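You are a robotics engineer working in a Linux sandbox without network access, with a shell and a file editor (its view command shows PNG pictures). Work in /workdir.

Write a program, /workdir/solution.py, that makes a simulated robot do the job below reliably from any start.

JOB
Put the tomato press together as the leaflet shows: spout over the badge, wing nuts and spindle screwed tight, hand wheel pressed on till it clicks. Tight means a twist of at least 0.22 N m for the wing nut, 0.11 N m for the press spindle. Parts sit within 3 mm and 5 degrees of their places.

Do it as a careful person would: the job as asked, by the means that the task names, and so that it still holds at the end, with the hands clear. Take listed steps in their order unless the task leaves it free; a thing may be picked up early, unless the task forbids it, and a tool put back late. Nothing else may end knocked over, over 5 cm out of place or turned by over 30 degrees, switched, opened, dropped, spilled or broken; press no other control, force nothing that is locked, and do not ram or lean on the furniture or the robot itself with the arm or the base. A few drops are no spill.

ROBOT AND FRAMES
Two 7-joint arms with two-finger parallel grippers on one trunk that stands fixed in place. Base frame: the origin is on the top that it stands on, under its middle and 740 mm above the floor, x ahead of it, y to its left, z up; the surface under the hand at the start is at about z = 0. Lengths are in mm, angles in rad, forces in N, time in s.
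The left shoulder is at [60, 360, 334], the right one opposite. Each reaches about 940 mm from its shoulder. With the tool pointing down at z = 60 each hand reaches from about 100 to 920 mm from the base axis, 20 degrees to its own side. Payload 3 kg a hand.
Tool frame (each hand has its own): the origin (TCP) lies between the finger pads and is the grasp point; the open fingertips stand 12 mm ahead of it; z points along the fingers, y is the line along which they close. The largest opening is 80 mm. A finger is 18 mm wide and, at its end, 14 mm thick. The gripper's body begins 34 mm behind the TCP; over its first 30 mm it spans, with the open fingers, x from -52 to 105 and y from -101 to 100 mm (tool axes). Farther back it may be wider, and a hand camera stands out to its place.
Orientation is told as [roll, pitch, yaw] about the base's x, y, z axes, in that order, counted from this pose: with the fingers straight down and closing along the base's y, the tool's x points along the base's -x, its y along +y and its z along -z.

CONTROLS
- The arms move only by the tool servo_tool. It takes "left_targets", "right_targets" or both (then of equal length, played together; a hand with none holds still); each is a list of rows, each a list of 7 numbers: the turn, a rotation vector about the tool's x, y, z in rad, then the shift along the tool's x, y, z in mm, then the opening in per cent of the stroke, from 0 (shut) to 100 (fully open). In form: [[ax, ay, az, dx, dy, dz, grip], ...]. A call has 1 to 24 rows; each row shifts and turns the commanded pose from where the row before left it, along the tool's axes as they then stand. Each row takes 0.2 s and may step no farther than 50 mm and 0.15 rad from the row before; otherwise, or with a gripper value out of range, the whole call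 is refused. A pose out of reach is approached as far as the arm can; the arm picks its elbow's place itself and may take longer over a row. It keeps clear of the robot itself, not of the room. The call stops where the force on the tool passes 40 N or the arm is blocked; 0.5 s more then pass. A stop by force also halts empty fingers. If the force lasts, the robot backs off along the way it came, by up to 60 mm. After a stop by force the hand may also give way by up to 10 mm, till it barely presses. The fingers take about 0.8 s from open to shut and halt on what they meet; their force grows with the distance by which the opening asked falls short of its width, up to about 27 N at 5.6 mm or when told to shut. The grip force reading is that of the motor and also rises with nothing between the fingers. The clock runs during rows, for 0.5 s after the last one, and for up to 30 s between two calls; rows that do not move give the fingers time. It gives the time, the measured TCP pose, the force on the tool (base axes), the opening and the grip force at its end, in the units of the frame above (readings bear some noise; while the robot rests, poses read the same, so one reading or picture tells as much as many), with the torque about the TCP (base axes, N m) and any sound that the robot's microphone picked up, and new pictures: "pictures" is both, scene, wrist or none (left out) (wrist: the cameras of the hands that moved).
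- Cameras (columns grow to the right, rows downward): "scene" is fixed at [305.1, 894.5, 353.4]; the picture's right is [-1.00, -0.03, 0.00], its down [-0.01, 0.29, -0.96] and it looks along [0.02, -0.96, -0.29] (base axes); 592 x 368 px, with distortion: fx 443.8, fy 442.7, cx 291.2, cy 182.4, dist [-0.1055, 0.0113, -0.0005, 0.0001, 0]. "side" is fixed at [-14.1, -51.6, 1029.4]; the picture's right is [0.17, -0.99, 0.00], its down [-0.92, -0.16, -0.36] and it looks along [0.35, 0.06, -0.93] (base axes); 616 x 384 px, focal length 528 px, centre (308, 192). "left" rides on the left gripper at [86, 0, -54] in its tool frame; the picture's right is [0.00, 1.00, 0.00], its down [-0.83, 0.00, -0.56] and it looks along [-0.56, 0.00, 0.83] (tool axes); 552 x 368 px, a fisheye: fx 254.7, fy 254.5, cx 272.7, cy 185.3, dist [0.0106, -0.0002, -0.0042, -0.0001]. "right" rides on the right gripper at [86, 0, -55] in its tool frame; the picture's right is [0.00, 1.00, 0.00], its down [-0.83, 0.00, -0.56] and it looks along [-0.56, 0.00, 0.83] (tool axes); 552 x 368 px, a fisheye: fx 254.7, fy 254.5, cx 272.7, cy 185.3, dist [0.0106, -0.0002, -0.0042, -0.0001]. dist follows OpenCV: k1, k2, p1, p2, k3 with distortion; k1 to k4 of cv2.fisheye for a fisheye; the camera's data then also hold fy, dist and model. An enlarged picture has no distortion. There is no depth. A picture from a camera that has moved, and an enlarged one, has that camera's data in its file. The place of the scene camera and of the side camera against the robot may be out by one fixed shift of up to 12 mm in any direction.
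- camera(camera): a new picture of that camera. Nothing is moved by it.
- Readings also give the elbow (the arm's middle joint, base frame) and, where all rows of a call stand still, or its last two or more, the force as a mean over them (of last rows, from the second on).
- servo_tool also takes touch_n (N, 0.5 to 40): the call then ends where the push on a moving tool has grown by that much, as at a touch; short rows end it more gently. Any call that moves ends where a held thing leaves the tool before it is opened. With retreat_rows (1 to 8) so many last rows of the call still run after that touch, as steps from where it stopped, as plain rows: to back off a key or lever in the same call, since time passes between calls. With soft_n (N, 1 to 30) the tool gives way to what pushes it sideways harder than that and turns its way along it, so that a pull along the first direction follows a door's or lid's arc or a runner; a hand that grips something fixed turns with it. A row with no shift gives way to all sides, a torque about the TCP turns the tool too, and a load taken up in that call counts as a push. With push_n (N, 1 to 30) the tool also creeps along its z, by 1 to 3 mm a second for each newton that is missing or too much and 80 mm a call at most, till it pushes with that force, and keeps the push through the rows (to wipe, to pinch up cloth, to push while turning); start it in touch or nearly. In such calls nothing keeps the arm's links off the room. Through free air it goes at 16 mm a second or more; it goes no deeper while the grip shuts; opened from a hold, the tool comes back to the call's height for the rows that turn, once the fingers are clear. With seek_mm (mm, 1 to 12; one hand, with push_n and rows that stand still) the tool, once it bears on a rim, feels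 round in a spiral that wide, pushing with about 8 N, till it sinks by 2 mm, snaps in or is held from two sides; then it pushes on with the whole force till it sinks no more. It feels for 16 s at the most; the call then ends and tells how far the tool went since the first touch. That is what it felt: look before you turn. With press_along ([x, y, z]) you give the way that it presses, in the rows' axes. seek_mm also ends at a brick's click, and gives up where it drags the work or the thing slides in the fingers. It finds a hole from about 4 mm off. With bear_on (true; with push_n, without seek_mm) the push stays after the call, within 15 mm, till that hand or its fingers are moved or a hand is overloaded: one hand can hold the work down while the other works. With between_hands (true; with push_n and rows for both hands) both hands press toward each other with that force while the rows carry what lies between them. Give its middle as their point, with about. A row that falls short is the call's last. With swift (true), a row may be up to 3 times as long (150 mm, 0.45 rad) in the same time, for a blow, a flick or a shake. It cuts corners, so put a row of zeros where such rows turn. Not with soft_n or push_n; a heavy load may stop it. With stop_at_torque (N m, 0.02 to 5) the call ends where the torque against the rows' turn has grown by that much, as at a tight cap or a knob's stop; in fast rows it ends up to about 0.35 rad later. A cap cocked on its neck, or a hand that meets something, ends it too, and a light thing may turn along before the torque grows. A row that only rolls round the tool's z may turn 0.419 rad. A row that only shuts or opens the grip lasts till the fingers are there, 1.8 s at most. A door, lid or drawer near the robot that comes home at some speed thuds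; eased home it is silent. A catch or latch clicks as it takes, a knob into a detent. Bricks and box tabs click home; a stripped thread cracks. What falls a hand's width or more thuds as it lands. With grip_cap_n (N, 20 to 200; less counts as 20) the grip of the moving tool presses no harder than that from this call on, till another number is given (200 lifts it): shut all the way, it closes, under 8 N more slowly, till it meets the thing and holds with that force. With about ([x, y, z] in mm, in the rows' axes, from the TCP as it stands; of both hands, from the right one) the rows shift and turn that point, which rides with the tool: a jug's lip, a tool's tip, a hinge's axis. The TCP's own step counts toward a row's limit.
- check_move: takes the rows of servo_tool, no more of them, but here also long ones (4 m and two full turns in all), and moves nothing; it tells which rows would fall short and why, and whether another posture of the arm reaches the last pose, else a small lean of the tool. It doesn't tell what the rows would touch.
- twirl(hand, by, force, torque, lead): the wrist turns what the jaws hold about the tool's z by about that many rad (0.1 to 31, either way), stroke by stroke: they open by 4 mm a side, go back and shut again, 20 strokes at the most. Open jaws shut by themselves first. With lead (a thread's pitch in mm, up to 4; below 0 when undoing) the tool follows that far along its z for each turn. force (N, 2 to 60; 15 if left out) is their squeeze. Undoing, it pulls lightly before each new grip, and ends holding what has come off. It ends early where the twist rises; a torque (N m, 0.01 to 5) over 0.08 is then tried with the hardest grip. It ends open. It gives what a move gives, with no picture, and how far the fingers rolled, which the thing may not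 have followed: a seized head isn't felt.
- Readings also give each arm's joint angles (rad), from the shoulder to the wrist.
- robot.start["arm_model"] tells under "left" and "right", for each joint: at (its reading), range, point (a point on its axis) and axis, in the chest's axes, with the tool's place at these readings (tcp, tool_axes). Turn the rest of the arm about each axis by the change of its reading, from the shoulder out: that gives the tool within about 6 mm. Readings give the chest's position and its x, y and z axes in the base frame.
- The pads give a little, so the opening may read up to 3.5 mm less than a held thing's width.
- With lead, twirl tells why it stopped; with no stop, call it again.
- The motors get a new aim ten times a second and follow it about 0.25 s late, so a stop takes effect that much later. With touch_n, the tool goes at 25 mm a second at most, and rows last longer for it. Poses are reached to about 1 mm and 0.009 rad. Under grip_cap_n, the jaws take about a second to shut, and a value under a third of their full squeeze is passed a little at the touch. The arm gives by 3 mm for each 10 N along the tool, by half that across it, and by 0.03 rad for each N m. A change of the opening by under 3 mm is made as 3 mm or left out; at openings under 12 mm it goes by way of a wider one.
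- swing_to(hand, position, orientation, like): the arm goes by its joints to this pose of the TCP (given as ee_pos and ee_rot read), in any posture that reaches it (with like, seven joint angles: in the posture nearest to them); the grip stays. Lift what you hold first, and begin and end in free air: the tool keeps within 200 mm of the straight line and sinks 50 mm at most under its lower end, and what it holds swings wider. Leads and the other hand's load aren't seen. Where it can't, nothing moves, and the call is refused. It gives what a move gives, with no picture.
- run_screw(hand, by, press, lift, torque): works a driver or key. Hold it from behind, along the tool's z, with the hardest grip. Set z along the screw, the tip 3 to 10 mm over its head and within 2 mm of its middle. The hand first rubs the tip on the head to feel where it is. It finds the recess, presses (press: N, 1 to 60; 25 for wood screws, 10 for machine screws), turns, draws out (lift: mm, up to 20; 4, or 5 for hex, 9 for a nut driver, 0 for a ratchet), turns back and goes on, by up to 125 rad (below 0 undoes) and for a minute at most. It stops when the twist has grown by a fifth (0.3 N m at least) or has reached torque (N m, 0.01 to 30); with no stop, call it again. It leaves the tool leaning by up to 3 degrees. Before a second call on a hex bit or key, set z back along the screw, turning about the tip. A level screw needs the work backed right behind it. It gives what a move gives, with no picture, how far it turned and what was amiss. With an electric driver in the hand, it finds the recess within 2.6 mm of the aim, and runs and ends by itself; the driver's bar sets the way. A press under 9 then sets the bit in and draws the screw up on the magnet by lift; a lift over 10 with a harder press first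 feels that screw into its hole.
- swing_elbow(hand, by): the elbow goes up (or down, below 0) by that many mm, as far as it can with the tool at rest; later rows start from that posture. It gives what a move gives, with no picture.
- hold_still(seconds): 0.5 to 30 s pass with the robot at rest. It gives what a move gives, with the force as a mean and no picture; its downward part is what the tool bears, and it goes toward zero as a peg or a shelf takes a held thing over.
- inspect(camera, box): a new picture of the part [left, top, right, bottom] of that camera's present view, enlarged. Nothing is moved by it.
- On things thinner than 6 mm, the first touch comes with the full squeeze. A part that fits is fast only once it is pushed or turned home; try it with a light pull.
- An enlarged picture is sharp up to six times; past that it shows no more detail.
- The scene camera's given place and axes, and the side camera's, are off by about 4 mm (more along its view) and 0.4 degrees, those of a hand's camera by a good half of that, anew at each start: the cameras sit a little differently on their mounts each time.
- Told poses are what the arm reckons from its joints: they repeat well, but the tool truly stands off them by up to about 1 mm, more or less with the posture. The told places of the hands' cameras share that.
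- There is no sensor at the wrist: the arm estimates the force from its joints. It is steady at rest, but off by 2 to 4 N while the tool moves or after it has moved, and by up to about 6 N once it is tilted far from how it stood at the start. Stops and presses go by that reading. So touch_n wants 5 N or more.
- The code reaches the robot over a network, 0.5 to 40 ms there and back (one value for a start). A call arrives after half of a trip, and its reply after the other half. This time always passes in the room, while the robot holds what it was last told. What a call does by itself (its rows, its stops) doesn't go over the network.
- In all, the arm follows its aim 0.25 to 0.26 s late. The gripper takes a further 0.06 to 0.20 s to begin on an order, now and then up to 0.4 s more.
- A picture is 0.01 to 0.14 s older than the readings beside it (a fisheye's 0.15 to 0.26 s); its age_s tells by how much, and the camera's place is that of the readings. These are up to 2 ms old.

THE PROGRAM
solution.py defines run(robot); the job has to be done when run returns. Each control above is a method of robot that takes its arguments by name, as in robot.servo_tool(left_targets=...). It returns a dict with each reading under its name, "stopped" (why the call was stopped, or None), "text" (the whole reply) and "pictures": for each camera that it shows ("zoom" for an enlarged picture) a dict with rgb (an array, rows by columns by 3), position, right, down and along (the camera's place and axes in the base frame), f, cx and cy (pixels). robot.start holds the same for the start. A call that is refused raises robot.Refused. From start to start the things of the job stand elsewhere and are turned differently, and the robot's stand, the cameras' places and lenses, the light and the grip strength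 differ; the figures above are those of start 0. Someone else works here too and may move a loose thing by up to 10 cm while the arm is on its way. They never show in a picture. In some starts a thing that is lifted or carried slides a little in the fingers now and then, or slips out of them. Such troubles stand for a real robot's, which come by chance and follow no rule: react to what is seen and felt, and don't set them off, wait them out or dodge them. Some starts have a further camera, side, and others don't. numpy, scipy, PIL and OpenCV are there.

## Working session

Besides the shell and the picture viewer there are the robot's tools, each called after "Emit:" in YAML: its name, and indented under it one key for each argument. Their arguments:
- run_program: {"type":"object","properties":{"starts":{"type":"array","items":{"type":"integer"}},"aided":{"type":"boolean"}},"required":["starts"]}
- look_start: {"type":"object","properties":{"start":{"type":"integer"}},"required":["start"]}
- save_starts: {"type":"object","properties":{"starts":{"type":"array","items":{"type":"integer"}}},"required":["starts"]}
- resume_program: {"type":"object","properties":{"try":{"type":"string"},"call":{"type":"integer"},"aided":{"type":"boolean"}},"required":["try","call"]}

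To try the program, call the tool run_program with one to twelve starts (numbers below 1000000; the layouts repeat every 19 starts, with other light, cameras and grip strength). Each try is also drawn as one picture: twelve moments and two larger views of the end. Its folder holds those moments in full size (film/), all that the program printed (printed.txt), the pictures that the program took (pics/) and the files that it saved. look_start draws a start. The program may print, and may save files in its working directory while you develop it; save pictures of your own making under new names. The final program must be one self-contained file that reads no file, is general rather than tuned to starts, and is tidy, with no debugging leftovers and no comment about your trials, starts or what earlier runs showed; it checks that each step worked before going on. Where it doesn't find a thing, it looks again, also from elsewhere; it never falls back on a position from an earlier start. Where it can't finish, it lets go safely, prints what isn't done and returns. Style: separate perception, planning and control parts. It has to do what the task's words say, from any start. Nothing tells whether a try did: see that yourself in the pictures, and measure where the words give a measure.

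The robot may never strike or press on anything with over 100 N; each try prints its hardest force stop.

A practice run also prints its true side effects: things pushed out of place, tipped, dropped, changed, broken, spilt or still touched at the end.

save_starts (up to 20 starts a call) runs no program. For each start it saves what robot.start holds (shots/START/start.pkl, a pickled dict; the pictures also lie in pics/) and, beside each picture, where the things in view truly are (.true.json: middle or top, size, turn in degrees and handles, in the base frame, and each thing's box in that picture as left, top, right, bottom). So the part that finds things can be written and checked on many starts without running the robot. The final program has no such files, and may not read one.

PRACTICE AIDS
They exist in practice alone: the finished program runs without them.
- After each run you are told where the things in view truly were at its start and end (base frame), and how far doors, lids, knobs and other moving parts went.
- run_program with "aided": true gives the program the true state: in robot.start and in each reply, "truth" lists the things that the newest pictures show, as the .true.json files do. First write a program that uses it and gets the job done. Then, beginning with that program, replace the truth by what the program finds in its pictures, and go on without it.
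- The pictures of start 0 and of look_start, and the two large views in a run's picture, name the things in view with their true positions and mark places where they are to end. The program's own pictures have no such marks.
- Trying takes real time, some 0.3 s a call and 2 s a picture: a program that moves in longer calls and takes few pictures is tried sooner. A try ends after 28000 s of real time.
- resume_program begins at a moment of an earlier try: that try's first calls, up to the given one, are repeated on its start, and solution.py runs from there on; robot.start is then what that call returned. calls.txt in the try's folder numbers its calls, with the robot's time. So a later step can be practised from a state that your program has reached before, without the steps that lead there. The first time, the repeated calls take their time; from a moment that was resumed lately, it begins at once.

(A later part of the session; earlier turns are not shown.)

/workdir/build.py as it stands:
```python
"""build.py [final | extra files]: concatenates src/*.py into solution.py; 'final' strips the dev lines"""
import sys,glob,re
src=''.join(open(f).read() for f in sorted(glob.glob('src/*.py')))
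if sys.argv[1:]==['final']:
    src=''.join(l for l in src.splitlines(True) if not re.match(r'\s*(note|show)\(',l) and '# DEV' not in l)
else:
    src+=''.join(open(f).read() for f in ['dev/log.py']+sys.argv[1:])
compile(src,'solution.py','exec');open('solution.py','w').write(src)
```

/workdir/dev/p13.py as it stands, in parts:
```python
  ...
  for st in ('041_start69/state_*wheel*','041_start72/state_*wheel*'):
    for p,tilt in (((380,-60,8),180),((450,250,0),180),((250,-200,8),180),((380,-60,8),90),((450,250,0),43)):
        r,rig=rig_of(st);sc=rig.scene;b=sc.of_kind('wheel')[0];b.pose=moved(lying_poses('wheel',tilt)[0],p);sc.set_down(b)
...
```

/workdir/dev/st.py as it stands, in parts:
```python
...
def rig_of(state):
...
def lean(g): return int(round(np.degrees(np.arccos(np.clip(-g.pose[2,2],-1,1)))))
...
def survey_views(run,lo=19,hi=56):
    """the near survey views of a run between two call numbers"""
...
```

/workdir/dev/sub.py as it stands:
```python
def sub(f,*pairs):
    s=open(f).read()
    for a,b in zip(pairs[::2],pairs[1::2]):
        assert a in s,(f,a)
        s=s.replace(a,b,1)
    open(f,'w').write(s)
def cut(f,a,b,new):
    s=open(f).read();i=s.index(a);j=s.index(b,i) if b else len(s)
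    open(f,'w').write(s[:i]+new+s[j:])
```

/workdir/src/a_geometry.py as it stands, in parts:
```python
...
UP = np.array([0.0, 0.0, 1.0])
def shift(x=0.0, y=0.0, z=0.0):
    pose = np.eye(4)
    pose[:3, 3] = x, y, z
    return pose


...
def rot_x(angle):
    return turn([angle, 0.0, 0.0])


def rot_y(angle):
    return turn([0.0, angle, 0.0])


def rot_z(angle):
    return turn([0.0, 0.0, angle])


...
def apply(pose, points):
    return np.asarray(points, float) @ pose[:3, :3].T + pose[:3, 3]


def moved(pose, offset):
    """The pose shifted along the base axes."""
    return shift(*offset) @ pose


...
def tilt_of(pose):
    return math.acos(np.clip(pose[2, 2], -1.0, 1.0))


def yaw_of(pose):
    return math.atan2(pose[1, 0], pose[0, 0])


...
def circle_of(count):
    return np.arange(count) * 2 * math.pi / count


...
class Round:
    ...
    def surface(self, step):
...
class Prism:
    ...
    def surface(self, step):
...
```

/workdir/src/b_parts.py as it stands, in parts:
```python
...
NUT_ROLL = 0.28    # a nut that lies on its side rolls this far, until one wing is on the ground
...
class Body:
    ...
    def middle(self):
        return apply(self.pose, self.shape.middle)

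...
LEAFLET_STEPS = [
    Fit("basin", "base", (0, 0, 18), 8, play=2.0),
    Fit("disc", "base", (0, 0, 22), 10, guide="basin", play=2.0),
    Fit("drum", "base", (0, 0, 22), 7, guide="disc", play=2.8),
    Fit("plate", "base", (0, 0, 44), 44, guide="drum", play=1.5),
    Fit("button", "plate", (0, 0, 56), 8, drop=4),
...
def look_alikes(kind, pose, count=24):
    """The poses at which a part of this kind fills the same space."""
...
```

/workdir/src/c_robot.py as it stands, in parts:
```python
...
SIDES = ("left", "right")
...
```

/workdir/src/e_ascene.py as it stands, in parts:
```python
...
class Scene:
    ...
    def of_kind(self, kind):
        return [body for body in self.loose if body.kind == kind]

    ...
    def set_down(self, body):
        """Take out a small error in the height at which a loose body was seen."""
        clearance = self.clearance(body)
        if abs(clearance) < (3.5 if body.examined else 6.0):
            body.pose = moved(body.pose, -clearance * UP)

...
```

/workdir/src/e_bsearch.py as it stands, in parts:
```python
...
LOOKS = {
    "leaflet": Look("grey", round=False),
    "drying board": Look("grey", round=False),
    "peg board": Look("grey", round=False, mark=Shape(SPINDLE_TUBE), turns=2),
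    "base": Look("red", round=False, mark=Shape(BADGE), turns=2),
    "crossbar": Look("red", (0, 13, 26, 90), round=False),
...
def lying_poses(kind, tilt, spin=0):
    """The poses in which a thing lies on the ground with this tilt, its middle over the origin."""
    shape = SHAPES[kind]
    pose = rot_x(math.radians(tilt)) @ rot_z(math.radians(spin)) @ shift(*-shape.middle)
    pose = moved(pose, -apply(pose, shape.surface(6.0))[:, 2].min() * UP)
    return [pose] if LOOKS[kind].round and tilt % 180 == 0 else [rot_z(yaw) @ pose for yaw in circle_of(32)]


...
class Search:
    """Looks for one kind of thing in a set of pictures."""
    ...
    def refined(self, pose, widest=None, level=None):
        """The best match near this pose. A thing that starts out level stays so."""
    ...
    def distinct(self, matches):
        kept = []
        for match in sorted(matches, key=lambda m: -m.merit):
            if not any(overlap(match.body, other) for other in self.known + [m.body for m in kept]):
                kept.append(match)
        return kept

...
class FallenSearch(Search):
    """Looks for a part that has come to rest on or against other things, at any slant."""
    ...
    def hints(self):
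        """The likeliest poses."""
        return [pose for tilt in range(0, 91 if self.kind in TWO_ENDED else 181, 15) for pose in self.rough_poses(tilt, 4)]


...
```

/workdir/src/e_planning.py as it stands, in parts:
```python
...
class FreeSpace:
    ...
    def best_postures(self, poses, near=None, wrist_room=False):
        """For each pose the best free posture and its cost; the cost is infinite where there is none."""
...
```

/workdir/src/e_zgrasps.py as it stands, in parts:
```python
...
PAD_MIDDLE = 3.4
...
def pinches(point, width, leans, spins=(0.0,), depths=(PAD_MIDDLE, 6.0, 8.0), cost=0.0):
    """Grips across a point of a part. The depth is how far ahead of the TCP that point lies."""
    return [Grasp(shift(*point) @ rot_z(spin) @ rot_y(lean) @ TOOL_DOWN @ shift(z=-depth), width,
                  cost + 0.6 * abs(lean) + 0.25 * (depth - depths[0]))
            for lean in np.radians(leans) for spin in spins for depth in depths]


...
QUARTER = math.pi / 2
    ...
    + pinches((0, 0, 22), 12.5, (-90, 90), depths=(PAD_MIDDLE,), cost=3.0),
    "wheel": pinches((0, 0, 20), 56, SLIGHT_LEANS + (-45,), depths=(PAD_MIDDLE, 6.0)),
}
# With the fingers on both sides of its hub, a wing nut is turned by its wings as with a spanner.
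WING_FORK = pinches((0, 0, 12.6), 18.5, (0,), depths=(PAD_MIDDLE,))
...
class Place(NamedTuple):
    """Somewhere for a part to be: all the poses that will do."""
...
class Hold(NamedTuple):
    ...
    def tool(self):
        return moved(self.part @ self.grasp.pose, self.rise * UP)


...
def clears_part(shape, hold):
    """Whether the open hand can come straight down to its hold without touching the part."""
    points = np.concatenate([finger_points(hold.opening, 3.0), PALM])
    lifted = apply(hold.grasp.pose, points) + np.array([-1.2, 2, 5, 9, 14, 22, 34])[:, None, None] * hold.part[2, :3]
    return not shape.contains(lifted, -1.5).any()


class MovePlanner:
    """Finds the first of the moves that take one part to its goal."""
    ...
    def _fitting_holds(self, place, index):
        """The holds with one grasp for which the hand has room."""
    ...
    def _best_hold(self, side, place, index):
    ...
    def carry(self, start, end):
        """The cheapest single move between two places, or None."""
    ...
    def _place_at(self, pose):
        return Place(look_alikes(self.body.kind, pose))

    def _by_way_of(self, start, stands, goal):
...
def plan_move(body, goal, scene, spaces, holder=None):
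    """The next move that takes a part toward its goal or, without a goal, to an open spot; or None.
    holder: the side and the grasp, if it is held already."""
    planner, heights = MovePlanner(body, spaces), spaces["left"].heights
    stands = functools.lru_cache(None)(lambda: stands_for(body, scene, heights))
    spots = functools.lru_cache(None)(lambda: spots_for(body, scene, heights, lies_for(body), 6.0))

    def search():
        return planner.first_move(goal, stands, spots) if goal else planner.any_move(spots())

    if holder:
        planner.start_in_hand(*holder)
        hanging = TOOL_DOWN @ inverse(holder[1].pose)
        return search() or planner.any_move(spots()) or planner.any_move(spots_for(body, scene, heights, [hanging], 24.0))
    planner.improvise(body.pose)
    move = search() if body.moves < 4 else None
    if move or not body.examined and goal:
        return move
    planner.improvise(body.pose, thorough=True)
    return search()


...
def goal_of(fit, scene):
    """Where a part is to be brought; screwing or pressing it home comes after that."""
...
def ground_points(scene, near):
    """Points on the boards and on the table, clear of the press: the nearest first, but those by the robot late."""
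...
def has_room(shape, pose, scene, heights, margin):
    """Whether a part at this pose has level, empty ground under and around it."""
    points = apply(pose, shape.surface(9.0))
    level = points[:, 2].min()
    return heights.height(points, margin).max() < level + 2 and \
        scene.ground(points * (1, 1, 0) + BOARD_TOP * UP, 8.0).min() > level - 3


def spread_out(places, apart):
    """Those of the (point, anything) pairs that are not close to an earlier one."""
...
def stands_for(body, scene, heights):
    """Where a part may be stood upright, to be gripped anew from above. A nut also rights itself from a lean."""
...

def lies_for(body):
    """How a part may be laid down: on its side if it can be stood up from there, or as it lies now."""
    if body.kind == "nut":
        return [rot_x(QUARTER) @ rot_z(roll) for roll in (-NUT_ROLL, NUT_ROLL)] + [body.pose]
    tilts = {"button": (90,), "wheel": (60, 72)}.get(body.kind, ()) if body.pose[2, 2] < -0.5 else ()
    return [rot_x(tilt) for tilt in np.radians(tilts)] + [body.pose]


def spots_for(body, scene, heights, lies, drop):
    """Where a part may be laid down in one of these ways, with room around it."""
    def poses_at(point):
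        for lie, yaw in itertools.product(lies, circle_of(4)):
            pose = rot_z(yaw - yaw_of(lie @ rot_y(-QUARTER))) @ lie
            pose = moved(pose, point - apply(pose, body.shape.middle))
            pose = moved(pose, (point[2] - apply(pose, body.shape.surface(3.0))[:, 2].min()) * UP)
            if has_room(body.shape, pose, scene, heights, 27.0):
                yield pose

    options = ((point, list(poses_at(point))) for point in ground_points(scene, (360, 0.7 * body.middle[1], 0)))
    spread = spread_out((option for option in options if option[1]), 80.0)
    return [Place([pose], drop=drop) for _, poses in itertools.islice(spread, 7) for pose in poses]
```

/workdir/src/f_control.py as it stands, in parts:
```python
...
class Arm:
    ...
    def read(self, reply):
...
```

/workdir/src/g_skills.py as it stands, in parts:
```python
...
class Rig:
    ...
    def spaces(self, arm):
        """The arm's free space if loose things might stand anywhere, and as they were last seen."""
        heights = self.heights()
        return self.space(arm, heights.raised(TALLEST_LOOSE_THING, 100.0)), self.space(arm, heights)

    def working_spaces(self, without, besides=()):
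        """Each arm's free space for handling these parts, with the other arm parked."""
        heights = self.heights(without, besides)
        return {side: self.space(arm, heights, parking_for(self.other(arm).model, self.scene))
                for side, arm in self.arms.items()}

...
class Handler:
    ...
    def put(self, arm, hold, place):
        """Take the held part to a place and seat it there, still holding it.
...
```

```bash
cd /workdir && cat > /tmp/t2.py <<'EOF'
exec(open('/workdir/dev/st.py').read())
for st in ('041_start74/state_0610*','041_start69/state_0700*'):
    for x,y,z in ((82,24,18),(115,0,0),(-70,38,18)):
        r,rig=rig_of(st);sc=rig.scene;b=sc.of_kind('washer')[0];b.pose=sc.built[0].pose@shift(x,y,z);b.examined=True
        del sc.built[1:]
        P=MovePlanner(b,rig.working_spaces([b]));print((x,y,z),b.middle)
        for i,g in enumerate(P.grasps):
            H=P._fitting_holds(P.start,i)
            if H: print('   ',lean(g),np.sign(g.pose[0,2]),'az',sorted(int(np.degrees(np.arctan2(-h.tool[1,2],-h.tool[0,2]))) for h in H),[int(np.isfinite(P.spaces[s].best_postures([h.tool for h in H])[1]).sum()) for s in SIDES],[bool(P._best_hold(s,P.start,i)) for s in SIDES])
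EOF
timeout 270 python3 /tmp/t2.py
```

```text
(82, 24, 18) [303.54 193.98  19.50]
(115, 0, 0) [328.73 226.09   1.50]
(-70, 38, 18) [284.00  42.60  19.50]
    18 -1.0 az [117] [1, 1] [False, True]
    30 1.0 az [132, 147, 162] [1, 3] [False, True]
    30 -1.0 az [102] [0, 1] [False, True]
    42 -1.0 az [-122, 87] [1, 0] [True, False]
    55 -1.0 az [-122, -107, 132, 147] [2, 2] [True, True]
(82, 24, 18) [208.38 141.59  19.50]
(115, 0, 0) [233.20 173.98   1.50]
(-70, 38, 18) [190.59 -10.01  19.50]
```

```bash
cd /workdir && python3 - <<'EOF'
exec(open('dev/sub.py').read())
sub('src/e_zgrasps.py','Place([pose], drop=drop)','Place(look_alikes(body.kind, pose, 4) if LOOKS[body.kind].round else [pose], drop=drop)',
'"wheel": (60, 72)','"wheel": (72, 80)',
'''depths=(PAD_MIDDLE, 6.0)),
}''','''depths=(PAD_MIDDLE, 6.0))
    + pinches((0, 0, 4), 25.4, (-125, -135), depths=(8.0,), cost=2.0),
}''')
EOF
python3 build.py; cat > /tmp/t1.py <<'EOF'
exec(open('/workdir/dev/st.py').read())
for p in ((450,250,0),(380,-60,8),(330,-200,8)):
  r,rig=rig_of('041_start69/state_*wheel*');sc=rig.scene;b=sc.of_kind('wheel')[0];b.pose=moved(lying_poses('wheel',180)[0],p);sc.set_down(b)
  sp=rig.working_spaces([b]);P=MovePlanner(b,sp);H=sp['left'].heights;n=len(P.grasps);print(b.middle,[(x.kind,x.middle.round()) for x in sc.boards])
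  for i in (n-2,n-1):
    Hs=P._fitting_holds(P.start,i);print(sorted(int(np.degrees(np.arctan2(-h.tool[1,2],-h.tool[0,2]))) for h in Hs),[int(np.isfinite(P.spaces[s].best_postures([h.tool for h in Hs])[1]).sum()) for s in SIDES],[bool(P._best_hold(s,P.start,i)) for s in SIDES],[clears_part(b.shape,h) for h in Hs[:1]])
  S=spots_for(b,sc,H,lies_for(b)[:2],6.0);print(len(S))
  for s in S[:16]:
    t=time.time();m=P.carry(P.start,s)
    if m:
        print(s.poses[0][:3,3],round(np.degrees(tilt_of(s.poses[0]))),[len(P._fitting_holds(s,i)) for i in (n-2,n-1)],m and round(m.cost,1),round(time.time()-t,1))
        there=P._place_at(m.put.part);st=stands_for(b,sc,H);print('  ',len(st),[len(P._fitting_holds(there,i)) for i in range(len(P.grasps))],[len(P._fitting_holds(st[0],i)) for i in range(len(P.grasps))],bool(P._by_way_of(there,st,goal_of(LEAFLET_STEPS[-1],sc))));break
EOF
timeout 300 python3 /tmp/t1.py
```

```text
[450.00 250.00  12.55] [('drying board', array([296.00, 334.00,   4.00])), ('peg board', array([ 293.00, -202.00,   19.00]))]
[-180, -165, -149, 135, 149, 165] [0, 0] [False, False] [True]
[-180, -165, -149, 149, 165] [0, 0] [False, False] [True]
56
[380.00 -60.00  18.81] [('drying board', array([296.00, 334.00,   4.00])), ('peg board', array([ 293.00, -202.00,   19.00]))]
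[-119] [1, 0] [True, False] [True]
[-119, -105, -89] [3, 1] [True, True] [True]
46
[ 330.00 -200.00   18.81] [('drying board', array([296.00, 334.00,   4.00])), ('peg board', array([ 293.00, -202.00,   19.00]))]
[-134, 15] [2, 1] [True, True] [True]
[-134, 15, 30, 45] [4, 3] [True, True] [True]
46
```

```bash
cd /workdir && python3 - <<'EOF'
exec(open('dev/sub.py').read())
f='src/e_zgrasps.py'
cut(f,'def lies_for',None,'''def spots_for(body, scene, heights, lies, drop):
    """Where a part may be laid down in one of these ways, with room around it."""
    def poses_at(point):
        for lie, yaw in itertools.product(lies, circle_of(4)):
            pose = rot_z(yaw - yaw_of(lie @ rot_y(-QUARTER))) @ lie
            pose = moved(pose, point - apply(pose, body.shape.middle))
            pose = moved(pose, (point[2] - apply(pose, body.shape.surface(3.0))[:, 2].min()) * UP)
            if has_room(body.shape, pose, scene, heights, 27.0):
                yield pose

    options = ((point, list(poses_at(point))) for point in ground_points(scene, (360, 0.7 * body.middle[1], 0)))
    spread = spread_out((option for option in options if option[1]), 80.0)
    return [Place(look_alikes(body.kind, pose, 4) if LOOKS[body.kind].round else [pose], drop=drop)
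            for _, poses in itertools.islice(spread, 7) for pose in poses]


def open_spots(body, scene, heights):
    """Where a part may be laid down: on its side if it can be stood up from there, or else as it lies now."""
    lies, drop = [], 6.0
    if body.kind == "nut":
        lies = [rot_x(QUARTER) @ rot_z(roll) for roll in (-NUT_ROLL, NUT_ROLL)]
    elif body.kind == "button" and body.pose[2, 2] < -0.5:
        lies = [rot_x(QUARTER)]
    elif body.kind == "wheel" and body.pose[2, 2] < 0.1:
        lies, drop = [rot_x(math.radians(80 if body.pose[2, 2] < -0.5 else 43))], 14.0
    return spots_for(body, scene, heights, lies, drop) + spots_for(body, scene, heights, [body.pose], 6.0)
''')
sub(f,'spots_for(body, scene, heights, lies_for(body), 6.0))','open_spots(body, scene, heights))','(-125, -135), depths','(-119, -125), depths')
sub('dev/p13.py',"for p,tilt in (((380,-60,8),180),((450,250,0),180),((250,-200,8),180),((380,-60,8),90),((450,250,0),43)):","for p,tilt in (((380,-60,8),180),((330,330,8),180),((330,330,8),90),((330,330,8),43)):")
EOF
python3 build.py; timeout 500 python3 dev/p13.py wheel
```

```text
(380, -60, 8) 180 [231.79  60.24]  l150i w25 p30/70 c7.9>(472,-247 t80)(8s) r50i w56 p30/50 c5.8>(485,-247 t0) r0 w56 p0/0 c0.6
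(330, 330, 8) 180 [231.79  60.24]  l150i w56 p30/70 c3.6>(350,260 t80) r45 w56 p37/45 c6.8>(350,247 t0) r0 w56 p0/0 c1.5
(330, 330, 8) 90 [231.79  60.24]  l30 w56 p60/30 c7.1>(350,337 t0) r0 w56 p0/0 c2.1
(330, 330, 8) 43 [231.79  60.24]  l0 w56 p43/0 c1.3
(380, -60, 8) 180 [228.14  59.36]  l150i w56 p30/70 c5.0>(292,-199 t80) r45 w56 p35/45 c5.0>(305,-199 t0) l0 w56 p0/0 c1.5
(330, 330, 8) 180 [228.14  59.36]  l150i w56 p30/70 c3.6>(350,262 t80) r50i w56 p30/50 c7.3>(350,250 t0) r0 w56 p0/0 c1.4
(330, 330, 8) 90 [228.14  59.36]  l60i w56 p30/60 c6.6>(350,430 t0) l0 w56 p0/0 c2.4
(330, 330, 8) 43 [228.14  59.36]  l15 w56 p28/15 c4.9>(350,340 t0) r0 w56 p0/0 c2.1
```

```bash
cd /workdir && python3 - <<'EOF'
exec(open('dev/sub.py').read())
sub('src/e_zgrasps.py','''
    + pinches((0, 0, 4), 25.4, (-119, -125), depths=(8.0,), cost=2.0),''',',')
EOF
python3 build.py; grep -n "TROUBLE\|survey\|TRUTH.*sleeve" runs/041_start58/log.txt | cut -c1-150 | head -20; cat > /tmp/t3.py <<'EOF'
exec(open('/workdir/dev/st.py').read())
r,rig=rig_of('041_start58/state_*sleeve*');sc=rig.scene;print([b.kind for b in sc.built])
V=survey_views('041_start58',int(sys.argv[1]),int(sys.argv[2]));print(len(V))
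sc.loose=[b for b in sc.loose if b.kind!='sleeve']
t=time.time();F=FallenSearch('sleeve',V,sc,sc.built[0].pose[:2,3]+np.array([[-180],[180]]));print(sum(map(len,F.tiles)));H=F.hints();print(len(H),time.time()-t)
S=Search('sleeve',V,sc);M=sorted([S.refined(p) for p in H],key=lambda m:-m.merit);print(time.time()-t)
for m in S.distinct(M)[:6]: print(m.body.middle,round(np.degrees(tilt_of(m.body.pose))),round(m.likeness,2),round(m.merit,2))
EOF
```

```text
18:[56] survey [('crossbar', array([ 419.00, -246.00,   20.00])), ('basin', array([399.00, 408.00,  21.00])), ('drum', array([422.00, 254.00,  41.00])
238:[377]     TRUTH column sleeve 360.000 -99.000 63.000 0 0
240:[378]     TRUTH column sleeve 360.000 -100.000 75.000 0 0
241:[379]     TRUTH column sleeve 359.000 -100.000 128.000 0 0
242:[380]     TRUTH column sleeve 360.000 -100.000 128.000 0 0
244:[382]     TRUTH column sleeve 360.000 -100.000 237.000 0 0
246:[383]     TRUTH column sleeve 322.000 -5.000 33.000 0 63
247:[383] TROUBLE the sleeve slipped out of the fingers
250:[413] survey [('crossbar', array([ 420.00, -246.00,   20.00])), ('wheel', array([ 342.00, -315.00,   21.00])), ('sleeve', array([ 361.00, -153.00,
253:[426] TROUBLE the sleeve is not where it was
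255:[456] survey [('crossbar', array([ 420.00, -246.00,   20.00])), ('wheel', array([ 342.00, -315.00,   21.00])), ('sleeve', array([ 361.00, -153.00,
260:[473]     TRUTH column sleeve 361.000 -154.000 63.000 0 0
262:[474]     TRUTH column sleeve 361.000 -154.000 75.000 0 0
263:[475]     TRUTH column sleeve 360.000 -155.000 129.000 0 0
265:[478]     TRUTH column sleeve 361.000 -155.000 238.000 0 0
266:[479]     TRUTH column sleeve 164.000 78.000 229.000 0 0
267:[480]     TRUTH column sleeve 234.000 118.000 228.000 0 0
268:[481]     TRUTH column sleeve 234.000 118.000 229.000 0 0
269:[483]     TRUTH column sleeve 164.000 78.000 230.000 0 0
270:[484]     TRUTH column sleeve 208.000 79.000 300.000 0 0
```

```bash
cd /workdir && python3 /tmp/t3.py 385 413
```

```text
['base', 'basin', 'disc', 'drum', 'plate', 'button']
24
1357
28 9.897836923599243
15.143633127212524
[322.81  -4.01  34.78] 63 0.71 1.15
[287.60  76.12  91.25] 0 0.17 0.65
[260.39 -18.47  94.67] 0 0.12 0.59
[178.21  72.39  94.15] 0 0.1 0.58
[253.35 -30.25  85.30] 37 0.22 0.54
[234.98 -21.26  60.25] 46 0.11 0.5
```

```bash
cd /workdir
cp -r src bak/src_08; python3 build.py
```

```text
(no output)
```

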